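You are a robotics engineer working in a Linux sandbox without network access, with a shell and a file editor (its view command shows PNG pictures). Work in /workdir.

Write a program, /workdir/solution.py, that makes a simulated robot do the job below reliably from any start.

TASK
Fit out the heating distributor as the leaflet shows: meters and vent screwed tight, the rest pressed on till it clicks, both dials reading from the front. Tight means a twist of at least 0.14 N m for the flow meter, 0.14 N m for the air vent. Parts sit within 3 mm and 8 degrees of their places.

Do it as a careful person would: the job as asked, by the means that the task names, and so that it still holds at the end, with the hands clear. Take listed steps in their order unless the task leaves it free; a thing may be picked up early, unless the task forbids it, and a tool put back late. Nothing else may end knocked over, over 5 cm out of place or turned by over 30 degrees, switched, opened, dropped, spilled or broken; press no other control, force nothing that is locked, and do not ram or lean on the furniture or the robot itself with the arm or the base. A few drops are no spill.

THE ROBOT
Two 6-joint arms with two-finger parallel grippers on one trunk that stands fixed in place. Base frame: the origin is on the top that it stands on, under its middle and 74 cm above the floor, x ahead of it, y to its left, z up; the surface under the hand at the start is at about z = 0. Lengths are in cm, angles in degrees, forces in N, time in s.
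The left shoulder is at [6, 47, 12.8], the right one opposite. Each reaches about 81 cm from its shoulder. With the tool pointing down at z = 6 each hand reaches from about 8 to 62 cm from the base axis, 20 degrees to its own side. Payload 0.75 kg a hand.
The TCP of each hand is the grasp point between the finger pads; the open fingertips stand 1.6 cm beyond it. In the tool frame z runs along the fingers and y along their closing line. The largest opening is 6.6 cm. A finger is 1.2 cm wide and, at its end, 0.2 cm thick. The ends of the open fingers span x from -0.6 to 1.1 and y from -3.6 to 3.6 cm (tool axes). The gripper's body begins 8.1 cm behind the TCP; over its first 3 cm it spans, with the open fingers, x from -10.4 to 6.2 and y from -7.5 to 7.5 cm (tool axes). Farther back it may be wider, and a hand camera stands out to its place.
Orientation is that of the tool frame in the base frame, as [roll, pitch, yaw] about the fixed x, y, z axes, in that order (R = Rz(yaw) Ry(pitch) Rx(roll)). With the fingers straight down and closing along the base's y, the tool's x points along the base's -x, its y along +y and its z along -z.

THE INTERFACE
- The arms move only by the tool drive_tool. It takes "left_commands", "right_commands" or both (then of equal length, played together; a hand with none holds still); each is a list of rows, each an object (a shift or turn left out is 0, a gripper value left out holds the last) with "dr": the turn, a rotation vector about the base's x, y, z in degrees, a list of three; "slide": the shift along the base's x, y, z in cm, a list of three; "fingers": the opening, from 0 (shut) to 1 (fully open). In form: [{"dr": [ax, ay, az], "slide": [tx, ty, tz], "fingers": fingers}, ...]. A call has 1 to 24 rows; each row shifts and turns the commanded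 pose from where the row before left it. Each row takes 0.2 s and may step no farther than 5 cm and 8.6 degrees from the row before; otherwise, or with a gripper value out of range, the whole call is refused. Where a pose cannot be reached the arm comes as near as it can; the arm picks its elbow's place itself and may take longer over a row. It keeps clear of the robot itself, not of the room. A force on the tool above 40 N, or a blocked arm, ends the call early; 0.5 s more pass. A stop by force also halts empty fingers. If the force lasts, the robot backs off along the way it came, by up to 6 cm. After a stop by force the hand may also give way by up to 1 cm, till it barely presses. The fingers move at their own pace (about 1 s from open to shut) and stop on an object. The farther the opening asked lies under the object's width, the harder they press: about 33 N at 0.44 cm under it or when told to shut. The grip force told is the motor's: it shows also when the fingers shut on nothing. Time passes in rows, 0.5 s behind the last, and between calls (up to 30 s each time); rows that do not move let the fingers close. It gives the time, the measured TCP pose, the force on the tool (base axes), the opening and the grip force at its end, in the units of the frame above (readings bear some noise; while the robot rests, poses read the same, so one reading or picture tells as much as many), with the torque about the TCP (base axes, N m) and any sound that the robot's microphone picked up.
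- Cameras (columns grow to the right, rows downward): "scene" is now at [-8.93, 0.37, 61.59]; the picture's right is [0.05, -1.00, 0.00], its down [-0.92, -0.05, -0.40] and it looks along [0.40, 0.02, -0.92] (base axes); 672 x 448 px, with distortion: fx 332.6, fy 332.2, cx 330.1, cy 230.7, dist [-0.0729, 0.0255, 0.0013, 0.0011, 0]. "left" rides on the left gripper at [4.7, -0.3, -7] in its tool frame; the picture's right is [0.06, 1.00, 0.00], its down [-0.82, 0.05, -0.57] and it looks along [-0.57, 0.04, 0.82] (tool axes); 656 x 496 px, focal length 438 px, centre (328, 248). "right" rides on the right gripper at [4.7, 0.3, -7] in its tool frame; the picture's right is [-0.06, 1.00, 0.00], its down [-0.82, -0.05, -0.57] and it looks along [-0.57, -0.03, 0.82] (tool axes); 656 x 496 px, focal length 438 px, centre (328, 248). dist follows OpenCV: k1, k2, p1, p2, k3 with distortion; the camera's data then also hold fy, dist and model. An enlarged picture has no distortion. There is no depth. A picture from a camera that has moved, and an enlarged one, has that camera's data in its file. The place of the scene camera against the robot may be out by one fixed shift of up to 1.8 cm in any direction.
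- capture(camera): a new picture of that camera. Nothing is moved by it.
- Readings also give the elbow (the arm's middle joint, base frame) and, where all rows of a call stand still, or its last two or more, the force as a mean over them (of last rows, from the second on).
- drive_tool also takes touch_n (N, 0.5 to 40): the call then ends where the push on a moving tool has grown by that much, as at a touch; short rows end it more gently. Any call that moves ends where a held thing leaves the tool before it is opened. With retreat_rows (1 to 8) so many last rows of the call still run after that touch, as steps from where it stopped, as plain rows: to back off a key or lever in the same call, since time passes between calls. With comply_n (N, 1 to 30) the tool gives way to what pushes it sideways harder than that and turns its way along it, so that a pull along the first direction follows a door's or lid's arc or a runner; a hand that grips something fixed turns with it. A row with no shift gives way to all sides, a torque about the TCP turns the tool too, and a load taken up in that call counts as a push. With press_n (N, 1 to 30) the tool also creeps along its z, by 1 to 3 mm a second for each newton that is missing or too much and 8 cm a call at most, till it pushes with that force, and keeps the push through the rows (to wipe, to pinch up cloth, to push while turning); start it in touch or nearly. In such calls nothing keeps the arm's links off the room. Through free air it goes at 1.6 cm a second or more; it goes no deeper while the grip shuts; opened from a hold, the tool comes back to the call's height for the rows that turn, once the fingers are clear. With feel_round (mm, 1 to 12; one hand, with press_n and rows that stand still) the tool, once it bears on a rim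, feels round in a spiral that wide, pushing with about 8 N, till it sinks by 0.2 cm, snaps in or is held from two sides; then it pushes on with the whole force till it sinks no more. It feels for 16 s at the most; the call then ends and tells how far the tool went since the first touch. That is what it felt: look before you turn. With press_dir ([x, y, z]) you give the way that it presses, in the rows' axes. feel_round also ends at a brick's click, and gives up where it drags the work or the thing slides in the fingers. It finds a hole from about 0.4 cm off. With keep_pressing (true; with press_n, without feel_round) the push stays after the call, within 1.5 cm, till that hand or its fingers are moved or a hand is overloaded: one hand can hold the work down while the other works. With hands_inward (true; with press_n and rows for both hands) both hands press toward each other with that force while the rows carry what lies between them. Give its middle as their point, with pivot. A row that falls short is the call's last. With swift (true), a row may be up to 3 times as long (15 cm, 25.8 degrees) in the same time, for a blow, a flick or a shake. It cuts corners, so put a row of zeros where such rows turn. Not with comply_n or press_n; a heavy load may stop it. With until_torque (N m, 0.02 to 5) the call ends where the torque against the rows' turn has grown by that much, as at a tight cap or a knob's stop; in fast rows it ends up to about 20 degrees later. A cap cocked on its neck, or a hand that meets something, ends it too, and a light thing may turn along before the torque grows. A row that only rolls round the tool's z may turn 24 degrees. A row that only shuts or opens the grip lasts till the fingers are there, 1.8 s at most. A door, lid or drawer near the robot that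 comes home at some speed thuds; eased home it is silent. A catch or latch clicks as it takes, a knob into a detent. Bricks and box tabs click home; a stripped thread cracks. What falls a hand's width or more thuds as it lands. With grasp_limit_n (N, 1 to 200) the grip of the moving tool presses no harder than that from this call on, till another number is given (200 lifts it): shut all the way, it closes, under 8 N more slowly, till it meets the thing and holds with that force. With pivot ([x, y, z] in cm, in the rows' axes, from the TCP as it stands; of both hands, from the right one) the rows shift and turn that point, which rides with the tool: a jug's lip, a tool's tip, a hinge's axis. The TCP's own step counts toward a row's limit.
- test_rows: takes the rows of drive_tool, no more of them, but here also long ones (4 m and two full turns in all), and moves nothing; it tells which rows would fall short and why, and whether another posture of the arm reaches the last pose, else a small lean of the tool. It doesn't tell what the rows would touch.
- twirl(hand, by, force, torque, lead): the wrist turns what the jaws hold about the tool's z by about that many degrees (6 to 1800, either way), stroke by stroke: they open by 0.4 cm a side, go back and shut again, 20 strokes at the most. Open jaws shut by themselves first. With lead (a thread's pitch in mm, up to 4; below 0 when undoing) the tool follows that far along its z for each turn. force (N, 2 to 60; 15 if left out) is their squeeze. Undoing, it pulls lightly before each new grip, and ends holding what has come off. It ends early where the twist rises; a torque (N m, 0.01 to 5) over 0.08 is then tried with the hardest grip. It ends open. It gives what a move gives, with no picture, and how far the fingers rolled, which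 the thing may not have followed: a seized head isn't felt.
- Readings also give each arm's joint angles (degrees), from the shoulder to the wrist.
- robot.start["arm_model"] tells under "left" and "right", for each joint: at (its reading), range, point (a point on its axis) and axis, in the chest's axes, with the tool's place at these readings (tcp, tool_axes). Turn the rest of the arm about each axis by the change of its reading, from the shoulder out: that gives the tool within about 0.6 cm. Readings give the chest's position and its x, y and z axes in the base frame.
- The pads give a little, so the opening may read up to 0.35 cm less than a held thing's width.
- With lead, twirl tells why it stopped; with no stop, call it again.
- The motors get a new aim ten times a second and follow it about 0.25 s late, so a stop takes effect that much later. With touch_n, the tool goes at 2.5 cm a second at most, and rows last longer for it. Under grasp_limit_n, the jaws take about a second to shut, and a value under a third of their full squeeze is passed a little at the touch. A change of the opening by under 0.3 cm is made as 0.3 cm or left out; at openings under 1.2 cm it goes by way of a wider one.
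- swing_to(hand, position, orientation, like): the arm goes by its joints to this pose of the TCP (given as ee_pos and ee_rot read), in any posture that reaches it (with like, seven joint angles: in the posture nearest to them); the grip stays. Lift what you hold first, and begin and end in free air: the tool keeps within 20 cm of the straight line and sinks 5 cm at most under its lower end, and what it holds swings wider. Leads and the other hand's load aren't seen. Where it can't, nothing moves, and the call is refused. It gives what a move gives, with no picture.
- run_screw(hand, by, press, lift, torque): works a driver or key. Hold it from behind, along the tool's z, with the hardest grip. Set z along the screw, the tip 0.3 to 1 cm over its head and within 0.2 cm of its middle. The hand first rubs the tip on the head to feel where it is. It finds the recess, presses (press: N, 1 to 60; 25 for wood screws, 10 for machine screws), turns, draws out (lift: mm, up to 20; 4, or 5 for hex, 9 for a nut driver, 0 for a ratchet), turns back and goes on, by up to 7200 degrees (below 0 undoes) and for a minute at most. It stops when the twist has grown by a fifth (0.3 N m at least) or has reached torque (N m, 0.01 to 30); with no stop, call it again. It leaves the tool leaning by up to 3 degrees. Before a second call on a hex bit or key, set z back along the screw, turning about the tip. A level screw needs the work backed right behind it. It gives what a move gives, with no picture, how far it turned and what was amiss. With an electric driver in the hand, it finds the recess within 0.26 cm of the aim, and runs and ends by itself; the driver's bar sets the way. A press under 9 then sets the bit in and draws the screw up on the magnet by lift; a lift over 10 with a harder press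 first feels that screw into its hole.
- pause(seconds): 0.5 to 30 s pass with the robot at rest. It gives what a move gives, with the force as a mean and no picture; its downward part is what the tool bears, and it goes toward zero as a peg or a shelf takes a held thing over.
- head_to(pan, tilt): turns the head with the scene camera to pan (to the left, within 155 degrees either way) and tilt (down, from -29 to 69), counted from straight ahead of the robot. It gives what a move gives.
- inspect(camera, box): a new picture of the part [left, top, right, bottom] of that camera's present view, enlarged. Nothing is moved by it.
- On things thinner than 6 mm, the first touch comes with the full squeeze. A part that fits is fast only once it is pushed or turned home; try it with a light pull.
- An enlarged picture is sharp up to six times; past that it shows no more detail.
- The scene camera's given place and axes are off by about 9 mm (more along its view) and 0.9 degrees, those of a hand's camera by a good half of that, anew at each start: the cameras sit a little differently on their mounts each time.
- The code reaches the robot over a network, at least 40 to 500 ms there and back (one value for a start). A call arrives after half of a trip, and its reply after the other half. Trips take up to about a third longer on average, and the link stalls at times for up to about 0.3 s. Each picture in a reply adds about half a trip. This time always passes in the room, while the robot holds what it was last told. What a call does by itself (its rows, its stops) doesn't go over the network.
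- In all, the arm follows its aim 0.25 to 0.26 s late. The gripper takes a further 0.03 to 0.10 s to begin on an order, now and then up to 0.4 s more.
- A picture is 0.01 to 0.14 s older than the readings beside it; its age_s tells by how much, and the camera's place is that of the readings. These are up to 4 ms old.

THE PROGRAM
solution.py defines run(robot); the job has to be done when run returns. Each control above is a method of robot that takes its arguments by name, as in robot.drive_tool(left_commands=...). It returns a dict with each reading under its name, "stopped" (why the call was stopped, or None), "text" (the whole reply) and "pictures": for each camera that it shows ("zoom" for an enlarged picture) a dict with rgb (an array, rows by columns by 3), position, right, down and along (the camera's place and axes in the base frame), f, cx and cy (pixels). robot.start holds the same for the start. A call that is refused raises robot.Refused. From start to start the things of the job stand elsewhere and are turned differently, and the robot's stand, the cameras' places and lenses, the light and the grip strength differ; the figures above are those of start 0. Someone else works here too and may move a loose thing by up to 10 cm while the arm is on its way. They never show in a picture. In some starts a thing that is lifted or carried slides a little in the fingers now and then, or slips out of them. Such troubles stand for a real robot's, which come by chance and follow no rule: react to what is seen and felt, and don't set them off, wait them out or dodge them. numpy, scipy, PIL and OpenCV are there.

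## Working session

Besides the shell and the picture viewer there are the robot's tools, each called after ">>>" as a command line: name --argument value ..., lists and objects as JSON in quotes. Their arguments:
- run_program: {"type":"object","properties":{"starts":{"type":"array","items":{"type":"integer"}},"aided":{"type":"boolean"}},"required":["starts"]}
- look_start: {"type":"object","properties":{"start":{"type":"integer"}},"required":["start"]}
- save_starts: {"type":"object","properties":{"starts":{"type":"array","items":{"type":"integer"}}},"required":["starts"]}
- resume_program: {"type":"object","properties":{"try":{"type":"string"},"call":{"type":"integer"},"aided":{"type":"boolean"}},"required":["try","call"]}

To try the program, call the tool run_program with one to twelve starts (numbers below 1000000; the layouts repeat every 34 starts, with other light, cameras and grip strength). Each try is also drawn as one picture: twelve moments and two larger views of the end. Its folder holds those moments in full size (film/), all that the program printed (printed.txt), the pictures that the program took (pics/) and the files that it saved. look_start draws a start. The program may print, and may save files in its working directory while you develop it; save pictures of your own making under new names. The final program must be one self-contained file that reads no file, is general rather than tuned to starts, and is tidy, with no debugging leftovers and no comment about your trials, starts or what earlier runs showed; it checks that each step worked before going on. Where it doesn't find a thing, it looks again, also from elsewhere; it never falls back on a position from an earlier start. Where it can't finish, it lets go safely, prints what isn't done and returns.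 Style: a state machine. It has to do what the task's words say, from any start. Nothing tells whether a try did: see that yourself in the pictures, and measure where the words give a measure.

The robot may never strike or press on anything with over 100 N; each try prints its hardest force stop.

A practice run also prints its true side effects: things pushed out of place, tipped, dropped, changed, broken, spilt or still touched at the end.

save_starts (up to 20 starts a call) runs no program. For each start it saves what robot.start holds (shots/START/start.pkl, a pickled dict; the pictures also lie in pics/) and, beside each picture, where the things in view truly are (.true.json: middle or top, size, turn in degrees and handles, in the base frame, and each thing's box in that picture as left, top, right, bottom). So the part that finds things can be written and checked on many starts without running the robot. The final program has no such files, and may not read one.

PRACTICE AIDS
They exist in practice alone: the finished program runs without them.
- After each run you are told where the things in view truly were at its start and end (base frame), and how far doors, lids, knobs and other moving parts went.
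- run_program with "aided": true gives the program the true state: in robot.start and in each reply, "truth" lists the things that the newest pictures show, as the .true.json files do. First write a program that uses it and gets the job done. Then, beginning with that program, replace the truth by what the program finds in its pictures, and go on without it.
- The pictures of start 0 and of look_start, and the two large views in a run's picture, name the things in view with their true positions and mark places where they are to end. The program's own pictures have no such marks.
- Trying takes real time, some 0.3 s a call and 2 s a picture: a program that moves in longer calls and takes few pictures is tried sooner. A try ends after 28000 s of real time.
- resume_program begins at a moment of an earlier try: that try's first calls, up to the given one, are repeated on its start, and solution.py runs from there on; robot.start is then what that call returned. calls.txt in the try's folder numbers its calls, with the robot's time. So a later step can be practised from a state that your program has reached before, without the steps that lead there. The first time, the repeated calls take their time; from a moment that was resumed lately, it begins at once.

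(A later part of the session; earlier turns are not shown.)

```bash
cd /workdir && cat src/g_world.py src/h_planning.py
```

```text
# ----------------------------------------------------------------- the world

# How far a part may be from where it is thought to be, as shifts and turns.
ROUGHLY, NEARLY = [0.6, 0.6, 0.2, 6, 6, 6], [0.2, 0.2, 0.12, 3, 3, 3]


@dataclass(eq=False)
class Part:
    kind: Kind
    pose: np.ndarray        # in the base frame; on a seat, in the distributor's frame
    trust: float = 0.0
    seat: int = None
    home: bool = False
    turned: float = 0.0     # how far it has been screwed in


def rise_of(part):
    """How far a seated part is over home."""
    return part.pose[2, 3] - part.kind.seats[part.seat][2]


def tidied(kind, frame):
    """A part's pose with y level. Hoops are the same either way up, and what nearly stands, stands."""
    axis = frame[:3, 2] * (-1 if kind in HOOPS and frame[2, 2] < 0 else 1)
    tilt = angle(axis, Z)
    tilt = 0 if tilt < 3 else 180 if tilt > 177 else tilt
    return pose(place(frame, kind.solid.middle)) @ about(2, bearing(axis)) @ about(1, tilt) @ pose(-kind.solid.middle)


class World:
    """Where things are, as far as the cameras have told."""

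    def __init__(self, calibration):
        self.calibration = calibration
        self.parts = []
        self.blanks = []        # kinds and places where a near look found nothing
        self.shunned = []       # tool poses at which something went wrong
        self.leaflet = self.distributor = self.bench = self.ground = None

    def find_sites(self, view):
        """Finds the bench and the distributor in a scene view, and tells whether both are there."""
        balance(view, pose((32, 0, 0)), [])
        bench, bench_score = find_site(view, BENCH_MARKS, np.arange(-30, 31, 1.5))
        balance(view, bench, [])
        distributor, score = find_site(view, DISTRIBUTOR_MARKS, np.arange(0, 360, 3))
        if bench_score < 0.08 or score < 0.4:
            return False
        self.calibration.set_site(BENCH, bench, 2)
        self.calibration.set_site(DISTRIBUTOR, distributor, 2)
        found = self.learn_sites(view)
        self.find_leaflet(view)
        return found

    def learn_sites(self, view):
        found = self.calibration.see(view, DISTRIBUTOR)
        self.calibration.see(view, BENCH, [Body(DISTRIBUTOR, self.calibration.site(DISTRIBUTOR))])
        self.distributor, self.bench = self.calibration.site(DISTRIBUTOR), self.calibration.site(BENCH)
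        self.ground = Terrain([Body(block, self.bench) for block in BENCH.blocks])
        return found is not None

    def find_leaflet(self, view):
        self.leaflet, _ = find_site(view, LEAFLET_MARKS, bearing(self.bench[:3, 0]) + np.arange(-6, 6.1, 1.5))

    def seat(self, kind, index):
        return self.distributor @ pose(kind.seats[index])

    def pose_of(self, part):
        return part.pose if part.seat is None else self.distributor @ part.pose

    def middle_of(self, part):
        return place(self.pose_of(part), part.kind.solid.middle)

    def grasp_frame(self, part):
        """The pose to grasp a part at: square on its seat, or else no lower than on the ground."""
        if part.seat is not None:
            return self.seat(part.kind, part.seat) @ pose(Z * np.clip(rise_of(part), 0, part.kind.entry))
        holes = place(self.bench, np.reshape(part.kind.holes, (-1, 3)))
        if np.any(length(holes - part.pose[:3, 3]) < 0.9):
            return part.pose
        sunk = -self.ground.headroom(place(part.pose, part.kind.solid.skin(0.5)), -0.4)
        return shifted(part.pose, Z * np.clip(sunk, 0, 0.25))

    def loose(self, kind):
        return [part for part in self.parts if part.kind is kind and part.seat is None]

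    def seated(self, kind, index):
        return next((part for part in self.parts if part.kind is kind and part.seat == index), None)

    def is_home(self, kind, index):
        return any(part.home for part in self.parts if part.kind is kind and part.seat == index)

    def bodies_of(self, parts):
        return [Body(part.kind.solid, self.pose_of(part)) for part in parts]

    def bodies(self, but=()):
        """Everything that stands on the bench and the table."""
        return [Body(DISTRIBUTOR, self.distributor), *(Body(block, self.distributor) for block in DISTRIBUTOR_FEET),
                *(Body(block, self.leaflet) for block in LEAFLET), *(Body(block, np.eye(4)) for block in STANDS),
                *self.bodies_of(part for part in self.parts if part not in but)]

    def terrain(self, but=()):
        return Terrain([*self.bodies(but), Body(POST, np.eye(4)), *(Body(block, self.bench) for block in BENCH.blocks)])

    def occluders(self, but=()):
        return [Body(DISTRIBUTOR, self.distributor), *(Body(block, self.bench) for block in BENCH.blocks),
                *self.bodies_of(part for part in self.parts if part not in but)]

    def prepare(self, view):
        """Balances a view's colours and learns where the distributor is now, if that shows."""
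        balance(view, self.bench, self.bodies())
        self.calibration.loosen(DISTRIBUTOR, 0.12)
        fit = self.calibration.see(view, DISTRIBUTOR, self.bodies_of(self.parts))
        if fit:
            self.distributor = self.calibration.site(DISTRIBUTOR) if view.source[0] == "scene" else fit.pose
        return fit

    def track(self, view, kind, frame, prior, but=()):
        """A part's sighting near where it is expected, or None."""
        others = self.occluders(but)
        sighting = judged(view, kind, view.locate(kind.solid, frame, prior, others), others, in_front=True)
        return sighting if believable(sighting) else None

    def spot(self, view, part, spread, afresh=False):
        """Looks for a part near its place and takes over what is seen; `afresh`, however it may be turned."""
        kind = part.kind
        frame = self.pose_of(part)
        found = [self.track(view, kind, frame, certainty(spread, pivot=frame[:3, :3] @ kind.solid.middle), [part])]
        if afresh and part.seat is None:
            fresh = sight(view, kind, self.middle_of(part), self.bench, self.ground, self.bodies([part]))
            found.append(fresh and self.track(view, kind, fresh.pose, certainty(NEARLY), [part]))
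        best = max(filter(None, found), key=merit, default=None)
        if best:
            part.trust = quality(best) + 0.3
            part.pose = tidied(kind, best.pose) if part.seat is None else inverse(self.distributor) @ best.pose
        return best is not None

    def forget(self, part):
        self.parts.remove(part)
        self.blanks.append((part.kind, self.middle_of(part)))

    def is_gone(self, view, part):
        """Whether the part's place shows clearly, and without it."""
        fit = Fit(self.pose_of(part), 1.0, 0, None)
        sighting = judged(view, part.kind, fit, self.occluders([part]), in_front=True)
        return sighting.share > 0.6 and sighting.agreement < 0.35

    def missing(self, kind):
        return len(kind.seats) - sum(part.kind is kind for part in self.parts)

    def check_neighbours(self, view, part):
        """Brings the loose parts round this one up to date, and notices ones that were hidden."""
        for other in list(self.parts):
            near = other.seat is None and other is not part and length(self.middle_of(other) - self.middle_of(part)) < 12
            if near and not self.spot(view, other, ROUGHLY) and self.is_gone(view, other):
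                self.parts.remove(other)
        self.survey(view, [kind for kind in KINDS if self.missing(kind) > 0], known=self.parts)

    def survey(self, view, kinds=KINDS, known=()):
        """Takes in the loose parts that a view shows, leaving the `known` ones as they are."""
        unsure = [part for part in self.parts if part.seat is None and part not in known]
        sightings = find_parts(view, kinds, self.bench, self.ground, self.bodies(unsure))
        for kind in kinds:
            fresh = [Part(kind, tidied(kind, found.pose), quality(found)) for found in sightings if found.kind is kind]
            for part in fresh:
                part.trust -= 0.3 * sum(blank is kind and length(point - self.middle_of(part)) < 1.5
                                        for blank, point in self.blanks)
            for part in self.loose(kind):
                twin = next((new for new in fresh if length(self.middle_of(new) - self.middle_of(part)) < 2), None)
                if twin:
                    twin.trust = max(twin.trust, part.trust)
                if part in unsure and (twin or self.is_gone(view, part)):
                    self.parts.remove(part)
                elif twin:
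                    fresh.remove(twin)
            self.parts += [part for part in fresh if part.trust > 1.15]
            doubtful = sorted((part for part in self.loose(kind) if part not in known), key=lambda part: part.trust)
            for part in doubtful[:max(-self.missing(kind), 0)]:
                self.parts.remove(part)


# ------------------------------------------------------------------ planning
# A grasp is the tool's pose in the part's frame. It leans from the part's axis about the line
# that the fingers close along; spun about that axis, it is the same grasp.

LEANS = np.arange(-180, 180, 5.0)
STAND_OFF = 7.0
FINGER_POINTS = np.vstack([lattice(FINGER_CORNERS, (12, 2, 4)),
                           lattice(box((1.2, 2.75), (0.4, 4.2), (-8.1, -4.1)).corners, (2, 4, 3))])
BODY_POINTS = np.vstack([lattice(block.corners, 2 + (np.ptp(block.corners, axis=0) / 2.2).astype(int))
                         for block in HAND_BLOCKS])
# How wide a gap the fingers leave round a part, how far they then keep from other things, and what that costs.
FINGER_ROOM = ((0.55, 0.4, 0), (0.45, 0.2, 0.5), (0.35, 0, 1.5), (0.2, 0, 3))
SET_DOWN_COST, REGRASP_COST = 2.0, 1.2
SPOT_AREAS = ((20, 0), (12, 0), (19, 8), (19, -8), (11, 9), (11, -9), (24, 22), (24, -22), (31, 35), (31, -35))

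Stance = namedtuple("Stance", "cost hand tool opening")


def finger_points(opening):
    points = FINGER_POINTS + Y * opening / 2
    return np.vstack([points, points * [1, -1, 1]])


def backed_off(tool, distance):
    return tool @ pose(-Z * distance)


@functools.cache
def grasps_of(kind):
    height, depth, offset, floor = kind.grip
    grasps = pose(Z * height) @ about(1, LEANS) @ POINTING_DOWN @ pose((-offset, 0, depth - FINGERTIP))
    lowest = place_all(grasps, FINGER_CORNERS[:2])[..., 2].min(1)
    grasps[:, 2, 3] += np.maximum(floor - lowest, 0) * (np.abs(LEANS) <= 65)
    return grasps


def strain(hand, tools):
    """What it costs the arm to take up these poses. Stretched out, it can't move finely or push."""
    joints = joints_for(hand, tools)
    margins = joint_margins(joints)
    cost = 2 * np.sum(ramp(margins, 14, 0) ** 2, -1) + np.abs(joints[..., 3]) / 250 + np.abs(joints[..., 5]) / 600
    cost += 4 * ramp(joints[..., 2], 74, 31) ** 2
    return np.where(margins.min(-1) > 3, cost, np.inf)


def crowding(terrain, kind, tools):
    """What the things round the hand cost at these poses, and how far it may open there."""
    cost, opening = np.full(len(tools), np.inf), np.zeros(len(tools))
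    left = np.flatnonzero(terrain.headroom(place_all(tools, finger_points(2 * kind.radius + 0.3))) > 0.05)
    body = place_all(tools[left], np.vstack([BODY_POINTS, BODY_POINTS[::3] - Z * STAND_OFF]))
    clear = terrain.headroom(body, 0.8) > 0.5
    left, snug = left[clear], 1.5 * ramp(terrain.headroom(body[clear], 1.6), 1.6, 0.4)
    for gap, margin, price in FINGER_ROOM:
        clear = terrain.headroom(place_all(tools[left], finger_points(2 * (kind.radius + gap))), margin) > 0.05
        cost[left[clear]], opening[left[clear]] = price + snug[clear], 2 * (kind.radius + gap)
        left, snug = left[~clear], snug[~clear]
    sight_line = line((4.7, 0, -7 - STAND_OFF), (0, 0, 0), 0.7)
    return cost + 1.5 * (terrain.headroom(place_all(tools, sight_line)) < 0), opening


def rated(hand, kind, frame, grasps, terrain, step=10):
    """Costs, tool poses and openings for grasps (rows) spun round a part's axis (columns)."""
    tools = frame @ about(2, np.arange(0, 360, step)) @ grasps[:, None]
    slant, cant = angle(tools[..., :3, 2], -Z), np.degrees(np.abs(np.arcsin(np.clip(tools[..., 2, 1], -1, 1))))
    cost, opening = np.where((slant < 76) & (cant < 41), (slant / 40) ** 2 + (cant / 15) ** 2, np.inf), 0 * slant
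    live = np.isfinite(cost)
    cost[live] += (strain(hand, tools[live]) + strain(hand, shifted(tools[live], 1.5 * Z))) / 2
    live = np.isfinite(cost)
    if live.any():
        extra, opening[live] = crowding(terrain, kind, tools[live])
        cost[live] += extra
    return cost, tools, opening


def longest_stroke(hand, cost, tools):
    """The indices of the longest clockwise run of spins that the arm can turn through."""
    joints, count = joints_for(hand, tools), len(tools)
    usable = np.isfinite(cost) & (cost < cost.min() + 2)
    best, run = [], []
    for index in np.arange(2 * count, 0, -1) % count:
        if not usable[index] or (run and np.abs(joints[index] - joints[run[-1]]).max() > 35):
            run = []
        if usable[index]:
            run.append(index)
            best = max(best, run[:], key=len)
    return best[:count]


def driving_costs(hand, kind, seat, terrain):
    """What it costs with each grasp to screw or press a part home."""
    costs = np.full(len(LEANS), np.inf)
    near = np.flatnonzero(np.abs(LEANS) <= 35)
    for index, cost, tools in zip(near, *rated(hand, kind, seat, grasps_of(kind)[near], terrain)[:2]):
        if kind in TURNED:
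            stroke = longest_stroke(hand, cost, tools)
            if len(stroke) > 4:
                costs[index] = cost[stroke].mean() + 25 / len(stroke) + (LEANS[index] / 10) ** 2
        else:
            costs[index] = cost.min() + (LEANS[index] / 12) ** 2
    return costs


def flat_spots(terrain, ground, reach):
    """One place in each area where the ground is flat and bare that far round."""
    ring = np.vstack([about(2, np.arange(0, 360, 10))[:, :3, 0] * radius for radius in line(0, reach, 0.5)])
    for area in SPOT_AREAS:
        points = np.pad(area + grid(*[np.arange(-4.5, 5, 1.5)] * 2).reshape(-1, 2), ((0, 0), (0, 1)))
        points[:, 2] = ground.height(points)
        around = points[:, None] + ring
        flat = (np.abs(terrain.height(around) - points[:, 2:]).max(1) < 0.1) & (points[:, 2] < BOARD_TOP + 0.1)
        if flat.any():
            clutter = np.mean(terrain.height(points[:, None] + 2 * ring * [1, 1, 0]) > BOARD_TOP + 0.1, 1)
            yield points[flat][np.argmin((length(points[:, :2] - area) + 25 * clutter)[flat])]


def resting_poses(kind, terrain, ground, lying):
    """Poses to set a part down in on its way, each with the risk that it doesn't stay so."""
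    skin, risk = kind.solid.skin(0.5), 2.0 if kind in THREADED else 0.5 if kind in DIALS else 0.0
    found = [(pose(point), risk) for point in flat_spots(terrain, ground, kind.radius + 1.2)]
    for point in flat_spots(terrain, ground, kind.solid.size + 0.8) if lying else ():
        for heading in range(0, 360, 30):
            frame = pose(point) @ about(2, heading) @ about(1, 90) @ pose(-Z * kind.grip.height)
            found.append((shifted(frame, Z * (point[2] - place(frame, skin)[:, 2].min())), 1.0))
    return found


def squared_up(grasp):
    """The same grasp, spun so that the fingers close along the part's y."""
    return about(2, 90 - bearing(grasp[:3, 1])) @ grasp


class Plan:
    """The cheapest ways to bring a part of some kind home in one seat, by way of the table if need be."""

    def __init__(self, world, kind, index):
        self.world, self.kind, self.index, self.grasps = world, kind, index, grasps_of(kind)
        terrain = self.terrain()
        self.driving = {hand: driving_costs(hand, kind, self.seat, terrain) for hand in HANDS}
        self.regrasp = REGRASP_COST + min(costs.min() for costs in self.driving.values())
        self.finishing = {hand: np.minimum(self.driving[hand] + (np.inf if kind in TURNED else 0), self.regrasp)
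                          for hand in HANDS}
        self.onward = {hand: rated(hand, kind, self.seat, self.grasps, terrain, 20)[0].min(1) + self.finishing[hand]
                       for hand in HANDS}
        self.spots = []
        if not world.seated(kind, index):
            self.add_spots(terrain, any(part.pose[2, 2] < 0.5 for part in world.loose(kind)))

    @property
    def seat(self):
        return self.world.seat(self.kind, self.index)

    def terrain(self, part=None):
        return self.world.terrain([part, self.world.seated(self.kind, self.index)])

    def add_spots(self, terrain, lying):
        """Works out what it costs to go on from each place where a part could be set down."""
        poses = resting_poses(self.kind, terrain, self.world.ground, lying)
        costs = np.reshape([[rated(hand, self.kind, frame, self.grasps, terrain, 30)[0].min(1) for hand in HANDS]
                            for frame, _ in poses], (len(poses), len(HANDS), len(LEANS)))
        direct = onward = np.array([self.onward[hand] for hand in HANDS])
        for _ in range(3):
            values = np.add((costs + onward).min((1, 2)), [risk for _, risk in poses]) + SET_DOWN_COST
            onward = np.minimum(direct, (costs + values[:, None, None]).min(0, initial=np.inf))
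        self.onward = dict(zip(HANDS, onward))
        self.spots = [(frame, value) for (frame, _), value in zip(poses, values) if np.isfinite(value)]

    def reluctance(self, arm, tools):
        """A small cost for a change of posture, and more for poses like those that have gone wrong."""
        cost = 0.3 * ramp(np.abs(joints_for(arm.hand, tools) - arm.joints).max(-1), 5, 40)
        for tool in self.world.shunned:
            near = length(tools[..., :3, 3] - tool[:3, 3]) < 2.5
            cost += near * ramp(angle(tools[..., :3, 0], tool[:3, 0]), 40, 10)
        return cost

    def best_pick(self, part, arms):
        """The cheapest way to take hold of a part, with the cost of all that follows."""
        terrain, frame, choices = self.terrain(part), self.world.grasp_frame(part), []
        for hand, arm in arms.items():
            cost, tools, opening = rated(hand, self.kind, frame, self.grasps, terrain)
            cost += (self.onward if part.seat is None else self.driving)[hand][:, None]
            cost += self.reluctance(arm, tools)
            best = np.unravel_index(cost.argmin(), cost.shape)
            choices.append(Stance(cost[best], hand, tools[best], opening[best]))
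        return min(choices, key=lambda stance: stance.cost)

    def best_drop(self, part, arm, grasp, seat_allowed=True):
        """The stance at the cheapest place for a held part, and whether that is the seat."""
        terrain, choices = self.terrain(part), []
        targets = [(self.seat, self.finishing[arm.hand][nearest_lean(grasp)], True)] if seat_allowed else []
        tips = place(grasp, finger_points(2 * self.kind.radius))
        for frame, value in self.spots:
            if terrain.headroom(place(frame, self.kind.solid.skin(0.5)), 0.8) > -0.1:
                short = np.clip(0.15 - terrain.headroom(place(frame, tips)), 0, 0.6)
                targets.append((shifted(frame, short * Z), value + 3 * short, False))
        for frame, value, is_seat in targets:
            (cost,), (tools,), (opening,) = rated(arm.hand, self.kind, frame, grasp[None], terrain)
            cost += value + self.reluctance(arm, tools)
            best = cost.argmin()
            choices.append((Stance(cost[best], arm.hand, tools[best], opening[best]), is_seat))
        return min(choices, key=lambda choice: choice[0].cost, default=(Stance(np.inf, None, None, None), False))

    def any_drop(self, part, arm, grasp):
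        """A stance to let a held part go just over bare ground, however it then comes to lie."""
        terrain, reach = self.terrain(part), self.kind.solid.size + 1
        held = place(inverse(grasp), self.kind.solid.skin(0.5))
        middle, points = held.mean(0), np.vstack([held, finger_points(arm.opening + 1)])
        spins, leans = np.arange(0, 360, 20.0), np.arange(-40, 41, 10.0)
        turns = (about(2, spins) @ about(1, leans)[:, None] @ POINTING_DOWN @ pose(-middle)).reshape(-1, 4, 4)
        tools = np.array([pose(point) @ turns for point in flat_spots(terrain, self.world.ground, reach)])
        tools[..., 2, 3] += 0.1 - terrain.headroom(place_all(tools, points))
        tilts = angle((tools @ inverse(grasp))[..., :3, 2], Z)
        cost = strain(arm.hand, tools) + np.abs(tilts[..., None] - self.kind.tilts[0]).min(-1) / 10
        cost += tools[..., 2, 3] + 20 * (terrain.headroom(place_all(tools, BODY_POINTS), 0.8) < 0.5)
        best = np.unravel_index(cost.argmin(), cost.shape)
        return Stance(cost[best], arm.hand, tools[best], 2 * self.kind.radius + 1)

    def best_stroke(self, part):
        """The hand, the grasp, the clockwise run of spins and the opening to turn a seated part with."""
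        hand = min(HANDS, key=lambda hand: self.driving[hand].min())
        grasp = self.grasps[self.driving[hand].argmin()]
        (cost,), (tools,), (opening,) = rated(hand, self.kind, self.seat, grasp[None], self.terrain(part))
        run = longest_stroke(hand, cost, tools)
        return hand, grasp, 10.0 * (run[0] - np.arange(len(run))), opening[run].min()


def on_top(kind, seat, tool):
    """The tool's pose, turned like this one, with its fingertips on a part that is home."""
    tip = (0.35 - 0.35 * np.clip(tool[2, 0] / 0.15, -1, 1), 0, FINGERTIP)
    return shifted(tool, place(seat, kind.tread[1] * Z) - place(tool, tip))


def nearest_lean(grasp):
    return np.abs(wrap(LEANS - np.degrees(np.arctan2(grasp[2, 0], -grasp[2, 2])))).argmin()


def way(hand, joints, goal, points, terrain):
    """A path of joint angles to a tool pose that keeps these points of the hand clear, as low as may be."""
    start, choices = tool_at(hand, joints), []
    for height, detour in itertools.product((0, 5, 8, 11, 14, 17, 20, 24, 28), (False, True)):
        up, over = (shifted(tool, Z * max(0, height - place(tool, points)[:, 2].min())) for tool in (start, goal))
        stops = [joints_toward(hand, up), joints_toward(hand, over)]
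        if detour:
            middle = (stops[0] + stops[1]) / 2
            bent = joints_for(hand, pose((*SHOULDER[hand][:2], height + 4)) @ pose(36 * X) @ POINTING_DOWN)
            stops.insert(1, np.r_[middle[0], bent[1:5], middle[5]])
        trail = np.vstack([line(a, b, 2.5) for a, b in zip(stops, stops[1:])])
        room = terrain.headroom(place_all(tool_at(hand, trail), points), 1.4).min()
        choices.append((room, [*straight(hand, start, up), *stops[1:], *straight(hand, over, goal)]))
        if room > 1.5:
            break
    return max(choices, key=lambda choice: choice[0])[1]


def looking_at(hand, point, distance, spin=0, lean=0):
    """A tool pose from which the hand's camera sees a point, leaning outward."""
    facing = pose(point) @ about(2, bearing(np.subtract(point, SHOULDER[hand])) + spin) @ about(1, -lean)
    return within_reach(hand, facing @ POINTING_DOWN @ pose((0.3 * distance - 4.7, 0, 7 - 0.95 * distance)))
```

```bash
cd /workdir && cat src/b_models.py src/e_arm.py
```

```text
# -------------------------------------------------------------------- models

FULL_OPENING, FINGERTIP = 6.6, 1.55
FINGER_CORNERS = np.array([(-0.1, 0, 1.55), (0.8, 0, 1.55), (-0.1, 0.15, 1.55), (0.8, 0.15, 1.55),
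                           (-2.2, 0.45, -4.7), (1.9, 0.45, -4.7), (-2.2, 0.9, -4.7), (1.9, 3.6, -4.7)])
KNUCKLE_CORNERS = np.array([(2.15, 0.4, -4.1), (2.15, 3.5, -4.1), (2.75, 0.45, -4.6), (2.75, 4.0, -4.6),
                            (2.75, 0.45, -8.1), (2.75, 4.2, -8.1), (1.2, 0.45, -8.1), (1.2, 4.2, -8.1),
                            (1.2, 0.4, -4.1), (1.2, 3.5, -4.1)])
FINGER_BLOCKS = {side: [Block(corners * [1, side, 1]) for corners in (FINGER_CORNERS, KNUCKLE_CORNERS)]
                 for side in (1, -1)}
OPEN_FINGER_EDGES = Wire([(np.multiply(a, [1, side, 1]), np.multiply(b, [1, side, 1]))
                          for side in (1, -1) for a, b in [((0.77, 3.263, 1.538), (-0.07, 3.263, 1.538)),
                                                           ((-0.128, 3.27, 1.447), (-1.51, 3.596, -3.0)),
                                                           ((0.972, 3.237, 1.428), (1.896, 5.059, -3.0))]], 0.06)


HAND_BLOCKS = [box((-3.2, 3.2), (-7.5, 7.5), (-12, -8.1)),      # the rails that the fingers run on
               box((-10.4, 0), (-3.2, 3.2), (-14, -8.1)),       # a bracket
               box((2.8, 7.0), (-2.8, 2.8), (-11, -5.8)),       # the camera
               box((-3.5, 3.5), (-3.5, 3.5), (-23, -12))]       # the wrist

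# The robot's stands: the post of the head and the two arms' bases.
POST = box((-14, 2.5), (-2.5, 2.5), (0, 70))
STANDS = [box((-20, 5.5), (-5.5, 5.5), (0, 3))]
for _y in (47, -47):
    STANDS += [Block([(x, _y + y, z) for x, y in ((16.2, 6), (10, 12), (-20, 12), (16.2, -6), (10, -12), (-20, -12))
                      for z in (0, 2.5)]), box((-20, 13), (_y - 7.5, _y + 7.5), (0, 16))]


def finger_bodies(tool, opening):
    return [Body(block, tool @ pose(Y * side * opening / 2)) for side in (1, -1) for block in FINGER_BLOCKS[side]]


# The distributor's frame: x along the bars away from the dials, y toward the red bar, z from the table.
BAR_Y, BAR_Z, PORT_TOP, VALVE_SHOULDER, SOCKET_TOP = 3.6, 5.8, 9.08, 8.08, 9.8
CIRCUIT_X, VENT_X, SOCKET_X = (-7.1, -1.6, 3.9, 9.4), 14.8, -12.8


def painted(paint, *corners):
    return [(radius, height, paint) for radius, height in corners]


def drum(paint, radius, low, high):
    return painted(paint, (0, low), (radius, low), (radius, high), (0, high))


def distributor_solid():
    pieces, rough = [], []
    for y, colour in ((BAR_Y, "red"), (-BAR_Y, "blue")):
        bar = (0, y, BAR_Z)
        pieces.append((bar, X, [(1.7, -14.48, "brass"), (1.7, -11.48, colour), (1.7, -10.8, "brass"),
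                                (1.7, 16.33, "brass"), (0, 16.33, "brass")]))
        pieces += [(bar, X, drum("grey", 1.87, x - 0.68, x + 0.68)) for x in (-9.79, 12.1)]
        pieces.append(((SOCKET_X, y, 0), Z, painted(colour, (1.1, BAR_Z), (1.1, SOCKET_TOP), (0.58, SOCKET_TOP),
                                                    (0.43, SOCKET_TOP - 0.12), (0, SOCKET_TOP - 0.12))))
        rough.append((bar, X, drum("grey", 2.1, -16.4, -14.55)))
    port = painted("brass", (1.59, BAR_Z), (1.59, PORT_TOP), (0.84, PORT_TOP), (0.69, PORT_TOP - 0.15),
                   (0, PORT_TOP - 0.15))
    valve = painted("brass", (1.48, BAR_Z), (1.48, VALVE_SHOULDER), (1.0, VALVE_SHOULDER), (1.0, 9.12),
                    (0.85, 9.28), (0, 9.28))
    pieces += [((x, BAR_Y, 0), Z, port) for x in (*CIRCUIT_X, VENT_X)]
    pieces += [((x, -BAR_Y, 0), Z, valve) for x in CIRCUIT_X]
    return Lathe(pieces, rough, spacing=0.25)


DISTRIBUTOR = distributor_solid()
DISTRIBUTOR_FEET = [box((-11, 13.3), (-5, 5), (0, 4.5)),
                    *(box((x - 1.1, x + 1.1), (-7.3, 7.3), (0, 1.5)) for x in (-9.79, 12.1))]
DISTRIBUTOR_MARKS = ([((x, y, BAR_Z + 0.8), "brass", 1) for x in np.arange(-8, 16.5, 2) for y in (BAR_Y, -BAR_Y)]
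                     + [((SOCKET_X, BAR_Y, 9), "red", 5), ((SOCKET_X, -BAR_Y, 9), "blue", 5)])

# The bench is the board with its rails and racks. Its frame lies on the table under the
# board's middle, with x toward the leaflet.
BOARD_TOP, BOARD_HALF = 1.2, np.array([14.8, 43.05])
RACK_X, RAIL_Y, RAIL_TOP = 9.47, 42.68, 1.9
BENCH = framework([box((-14.8, 14.8), (-43.05, 43.05), (0, BOARD_TOP)),
                   box((-14.8, 14.8), (42.3, 43.05), (BOARD_TOP, RAIL_TOP)),
                   box((-14.8, 14.8), (-43.05, -42.3), (BOARD_TOP, RAIL_TOP)),
                   box((7.78, 11.16), (19.73, 40.55), (BOARD_TOP, 2.65)),
                   box((7.78, 11.16), (-39.53, -21.0), (BOARD_TOP, 3.48))], 0.5)
BENCH_MARKS = [((x, y, RAIL_TOP), "orange", 1) for x in np.linspace(-14.4, 14.4, 17) for y in (RAIL_Y, -RAIL_Y)]
TABLE_LOW, TABLE_HIGH = np.array([-42, -60]), np.array([40, 60])

# The leaflet leans back on a wedge behind the board. Its frame lies under the middle of its lower edge.
LEAFLET_MARKS = [mark for white, inset in ((1, 0.5), (-1, -0.5)) for mark in
                 [((inset, y, 0.3), "white", white) for y in range(-20, 21, 4)]
                 + [((0.53 * z, side * (21.2 - inset), z), "white", 2 * white) for z in (3, 8) for side in (1, -1)]]
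LEAFLET = [box((0.53 * z - 0.5, 22), (-21.6, 21.6), (0, z + 2)) for z in np.arange(0, 28, 2.0)]


Grip = namedtuple("Grip", "height depth offset floor")
# The pads take a part's axis at `height`, their tips reaching `depth` past that point,
# which lies at `offset` along the tool's x. No fingertip comes lower on the part than `floor`.


@dataclass(eq=False)
class Kind:
    """A kind of part. Its frame has z along its axis and the origin at its lower end when fitted."""
    name: str
    profile: list
    grip: Grip
    seats: list             # its origin when home, in the distributor's frame
    entry: float            # how far over home it must be to clear its seat,
    mouth: float            # to begin its close fit,
    perch: float            # and at most, when it rests in its seat before it is driven home
    paint: str              # the paint that gives it away, and the least area of it that shows
    area: float
    tilts: tuple            # how it may come to rest, the usual ways first
    holes: tuple = ()       # its origin when it stands in a rack, in the bench's frame
    tread: tuple = ()       # the radius and the height at which fingertips can press on it

    def __post_init__(self):
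        self.solid = Lathe([((0, 0, 0), Z, self.profile)], spacing=0.12)
        self.radius, self.height = np.array([corner[:2] for corner in self.profile]).max(0)


def dial_kind(colour, y):
    profile = (painted("grey", (0, 0), (0.4, 0)) + painted(colour, (0.4, 2.0), (2.0, 2.0), (2.0, 3.25))
               + painted("white", (1.72, 3.38), (0, 3.38)))
    return Kind(colour + " dial", profile, Grip(2.6, 0.6, 0.15, 1.0), [(SOCKET_X, y, SOCKET_TOP - 2.0)],
                entry=2.0, mouth=2.0, perch=0.9, paint=colour, area=0.8,
                tilts=((0, 51, 180), (15, 32, 70, 90, 110, 160)), holes=[(RACK_X, y, 1.48) for y in (-30.3, -23.4)])


HOOP_TILTS = (0,), (15, 30, 45, 60, 88)
STEM = painted("brass", (0, 0), (0.46, 0), (0.61, 0.15))
METER = Kind("flow meter",
             STEM + painted("black", (0.61, 1.22), (1.17, 1.22), (1.17, 3.27), (1.02, 3.43))
             + painted("clear", (0.69, 3.43), (0.69, 6.6), (0.5, 6.8), (0, 6.8)),
             Grip(2.45, 0.6, 0.15, 1.5), [(x, BAR_Y, PORT_TOP - 1.22) for x in CIRCUIT_X],
             entry=1.22, mouth=1.22, perch=0.75, paint="black", area=1.5,
             tilts=((0, 92), (75, 108)), holes=[(RACK_X, 21.73 + 5.6 * k, 1.42) for k in range(4)])
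VENT = Kind("air vent",
            STEM + painted("brass", (0.61, 1.22), (1.38, 1.22), (1.38, 5.0), (1.18, 5.2))
            + painted("black", (0.5, 5.2), (0.5, 5.9), (0, 5.9)),
            Grip(3.3, 0.8, 0.15, 1.5), [(VENT_X, BAR_Y, PORT_TOP - 1.22)],
            entry=1.22, mouth=1.22, perch=0.75, paint="brass", area=2.0,
            tilts=((0, 90), (75, 105)), holes=[(RACK_X, -37.17, 2.24)])
COLLAR = Kind("lock collar",
              painted("red", (1.25, 0), (1.7, 0), (1.7, 1.23), (1.35, 1.27), (1.25, 1.16), (1.25, 0)),
              Grip(0.7, 0.38, 0.25, 0.32), [(x, BAR_Y, PORT_TOP) for x in CIRCUIT_X],
              entry=5.7, mouth=2.15, perch=0.6, paint="red", area=0.9, tilts=HOOP_TILTS, tread=(1.36, 1.27))
RING = Kind("adaptor ring",
            painted("grey", (1.04, 0), (1.61, 0), (1.61, 0.88), (1.49, 1.01), (1.16, 1.01), (1.04, 0.88), (1.04, 0)),
            Grip(0.6, 0.34, 0.25, 0.26), [(x, -BAR_Y, VALVE_SHOULDER) for x in CIRCUIT_X],
            entry=1.75, mouth=1.2, perch=0.5, paint="grey", area=0.9, tilts=HOOP_TILTS, tread=(1.22, 1.01))
ACTUATOR = Kind("actuator head",
                painted("hollow", (0, 1.5), (1.65, 1.5)) + painted("white", (1.65, 0), (2.0, 0), (2.0, 4.5), (1.7, 4.8))
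                + painted("blue", (0.9, 4.8), (0.9, 5.03), (0, 5.03)),
                Grip(2.6, 0.9, 0.2, 1.0), [(x, -BAR_Y, VALVE_SHOULDER + 0.16) for x in CIRCUIT_X],
                entry=1.6, mouth=0.88, perch=0.45, paint="white", area=3.5, tilts=((0, 90, 180), (18, 72, 108, 162)),
                tread=(1.25, 4.8))
RED_DIAL, BLUE_DIAL = dial_kind("red", BAR_Y), dial_kind("blue", -BAR_Y)
DIALS, THREADED, HOOPS = (RED_DIAL, BLUE_DIAL), (METER, VENT), (COLLAR, RING)
TURNED = THREADED + DIALS
RESTS_ON = {COLLAR: METER, ACTUATOR: RING}
NEEDLE = 150       # the bearing, on an upright dial, of the number that its needle points to
KINDS = (METER, VENT, COLLAR, RING, ACTUATOR, RED_DIAL, BLUE_DIAL)      # in the leaflet's order


# ------------------------------------------------------------------- terrain

class Terrain:
    """A map of how high things stand."""

    CELL, CORNER, SHAPE = 0.2, np.array([-24, -72]), np.array([520, 720])

    def __init__(self, bodies):
        self.heights = np.zeros(self.SHAPE, np.float32)
        blocks = [place(frame, solid.corners) for solid, frame in bodies if isinstance(solid, Block)]
        for corners in sorted(blocks, key=lambda corners: corners[:, 2].max()):
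            outline = cv2.convexHull(((corners[:, :2] - self.CORNER) / self.CELL - 0.5).astype(np.float32))
            cv2.fillConvexPoly(self.heights, np.round(outline[..., ::-1] * 16).astype(np.int32),
                               corners[:, 2].max(), shift=4)
        for solid, frame in bodies:
            if isinstance(solid, Lathe):
                points = place(frame, solid.skin(0.14))
                np.maximum.at(self.heights.ravel(), self.cells(points), points[:, 2].astype(np.float32))
        self.layers = {0: self.heights}

    def cells(self, points):
        i, j = (np.clip(((points[..., k] - self.CORNER[k]) / self.CELL).astype(int), 0, self.SHAPE[k] - 1)
                for k in (0, 1))
        return i * self.SHAPE[1] + j

    def height(self, points, margin=0.0):
        """The greatest height within a margin round each point; with a margin below 0, the least."""
        steps = round(margin / self.CELL)
        if steps not in self.layers:
            disc = cv2.getStructuringElement(cv2.MORPH_ELLIPSE, (2 * abs(steps) + 1,) * 2)
            self.layers[steps] = (cv2.dilate if steps > 0 else cv2.erode)(self.heights, disc)
        return self.layers[steps].ravel()[self.cells(points)]

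    def headroom(self, points, margin=0.0):
        return (points[..., 2] - self.height(points, margin)).min(-1)


# ------------------------------------------------------------------- the arm

STIFFNESS = np.radians([43, 265, 227, 10.4, 37, 10.4]) * 100    # N cm per degree of each joint
HAND_WEIGHT = 6.5
ROW_SHIFT, ROW_TURN, CALL_ROWS = 4.0, 8.3, 24


class Mishap(Exception):
    """A step didn't go as it should."""


class Overload(Mishap):
    """The robot stopped a move because of the force on the tool."""


def joint_loads(hand, joints, force, point):
    """The torque in N cm that each joint needs for the tool to put a force on a point."""
    slopes = jacobian(hand, joints)
    return np.degrees(slopes[:3].T @ force) + slopes[3:].T @ np.cross(point - tool_at(hand, joints)[:3, 3], force)


def lag(hand, joints, ways):
    """By how much the command leads each joint when that last moved this way (-1 to 1)."""
    elbow, wrist, tool = links(hand, joints)
    out, hand_middle = about(2, joints[0])[:3, 0], wrist[:3, 3] * 0.55 + tool[:3, 3] * 0.45
    masses = ((0.8, SHOULDER[hand] * 0.3 + elbow[:3, 3] * 0.7), (0.75, (elbow + wrist)[:3, 3] / 2), (0.7, hand_middle))
    load = sum(0.0981 * mass * (centre - SHOULDER[hand]) @ out for mass, centre in masses)
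    sag = wrist[:3, :2].T @ np.cross(hand_middle - wrist[:3, 3], HAND_WEIGHT * Z) / STIFFNESS[3:5]
    middle = np.array([0, -0.17 * load, -0.43, *sag, 0])
    return middle + ways * np.array([0.13, 0.52 + 0.097 * load, 0.42, 0.15, 0.21, 0.14])


class Arm:
    """Moves one arm in true joint angles, allowing for its offsets, sag and friction."""

    def __init__(self, robot, hand, calibration):
        self.robot, self.hand, self.calibration = robot, hand, calibration
        self.clicked = False
        self.note(robot.start)
        self.command = tool_at(hand, self.read + lag(hand, self.read, np.zeros(6)))

    def note(self, reply):
        self.read = joints_for(self.hand, read_pose(reply, self.hand))
        self.opening, self.torque = reply[self.hand + "_width"], np.array(reply[self.hand + "_torque"])
        self.listen(reply)

    def listen(self, reply):
        heard = str(reply.get("heard"))
        if "snap" in heard or "pop" in heard:
            self.clicked = heard.rfind("snap") > heard.rfind("pop")

    @property
    def joints(self):
        return self.read + self.calibration.offsets(self.hand)

    @property
    def tool(self):
        return tool_at(self.hand, self.joints)

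    def drive(self, commands, opening=None, then=(), **options):
        """Leads the command through these poses; `then` are further rows."""
        commands = list(commands)
        while commands:
            rows, command = [], self.command
            while commands and len(rows) < CALL_ROWS - len(then):
                twist = twist_to(command, commands[0])
                count = int(max(length(twist[:3]) / ROW_SHIFT, length(twist[3:]) / ROW_TURN)) + 1
                rows.append({"slide": (twist[:3] / count).tolist(), "dr": (twist[3:] / count).tolist()})
                command = commands.pop(0) if count == 1 else nudged(command, twist / count)
            if opening is not None:
                rows[0]["fingers"] = min(opening / FULL_OPENING, 1.0)
            rows += [] if commands else then
            reply = self.robot.drive_tool(**{self.hand + "_commands": rows}, **options)
            self.note(reply)
            reset = reply["stopped"] or "commanded pose is now" in reply["text"]
            self.command = tool_at(self.hand, self.read) if reset else command
            if reply["stopped"]:
                raise (Overload if "force" in reply["stopped"] else Mishap)(reply["stopped"])

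    def follow(self, path, opening=None, pace=1.0, free=True):
        """Runs through true joint angles. In `free` air it learns from where the arm comes to rest."""
        path = np.vstack([self.joints, path]) - self.calibration.offsets(self.hand)
        commands = []
        for a, b in zip(path, path[1:]):
            ways = np.clip((b - a) / 0.08, -1, 1)
            trail = tool_at(self.hand, np.linspace(a, b, 5))
            twists = np.array([twist_to(p, q) for p, q in zip(trail, trail[1:])])
            count = max(length(twists[:, :3]).sum() / ROW_SHIFT, length(twists[:, 3:]).sum() / ROW_TURN) / pace
            stops = np.linspace(a, b, int(1.1 * count) + 2)[1:]
            commands += [tool_at(self.hand, stop + lag(self.hand, stop, ways)) for stop in stops]
        self.drive(commands, opening)
        if free:
            gain = np.interp(np.ptp(path, axis=0).max(), (2, 12), (0.4, 0.8)) * (np.abs(path[-1] - path[-2]) > 0.12)
            error = np.clip(self.read - path[-1], -2, 2)
            self.command = tool_at(self.hand, joints_for(self.hand, self.command) + gain * error)

    def glide(self, *goals, **options):
        """Moves the tool along straight lines through true poses."""
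        legs = zip((self.tool, *goals), goals)
        self.follow([joints for start, goal in legs for joints in straight(self.hand, start, goal)], **options)

    def miss(self, goal, upright=1.0):
        """How far the tool is from a pose, a degree counting as a millimetre and height by a factor."""
        twist = twist_to(self.tool, within_reach(self.hand, goal))
        return max(length(twist[:3] * [1, 1, upright]), length(twist[3:]) / 10)

    def settle(self, goal, tolerance, tries=3, upright=1.0):
        for _ in range(tries):
            if self.miss(goal, upright) > tolerance:
                self.glide(goal)

    def push(self, goal, force, point):
        """Holds the tool at a pose while it puts a force on a point, winding the joints up to match."""
        joints = joints_for(self.hand, goal) - self.calibration.offsets(self.hand)
        wind = joint_loads(self.hand, joints, force, point) / STIFFNESS
        self.drive([tool_at(self.hand, joints + wind + lag(self.hand, joints, np.clip(wind / 0.2, -1, 1)))])

    def fingers(self, opening, **options):
        """Opens or shuts the hand, with the arm slack where it stands."""
        slack = tool_at(self.hand, self.read + lag(self.hand, self.read, np.zeros(6)))
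        self.drive([slack], then=[{"fingers": min(opening / FULL_OPENING, 1.0)}], **options)

    def look(self):
        reply = self.robot.capture(camera=self.hand)
        self.listen(reply)
        return self.calibration.view(reply["pictures"][self.hand], self.hand, self.read, self.opening)
```

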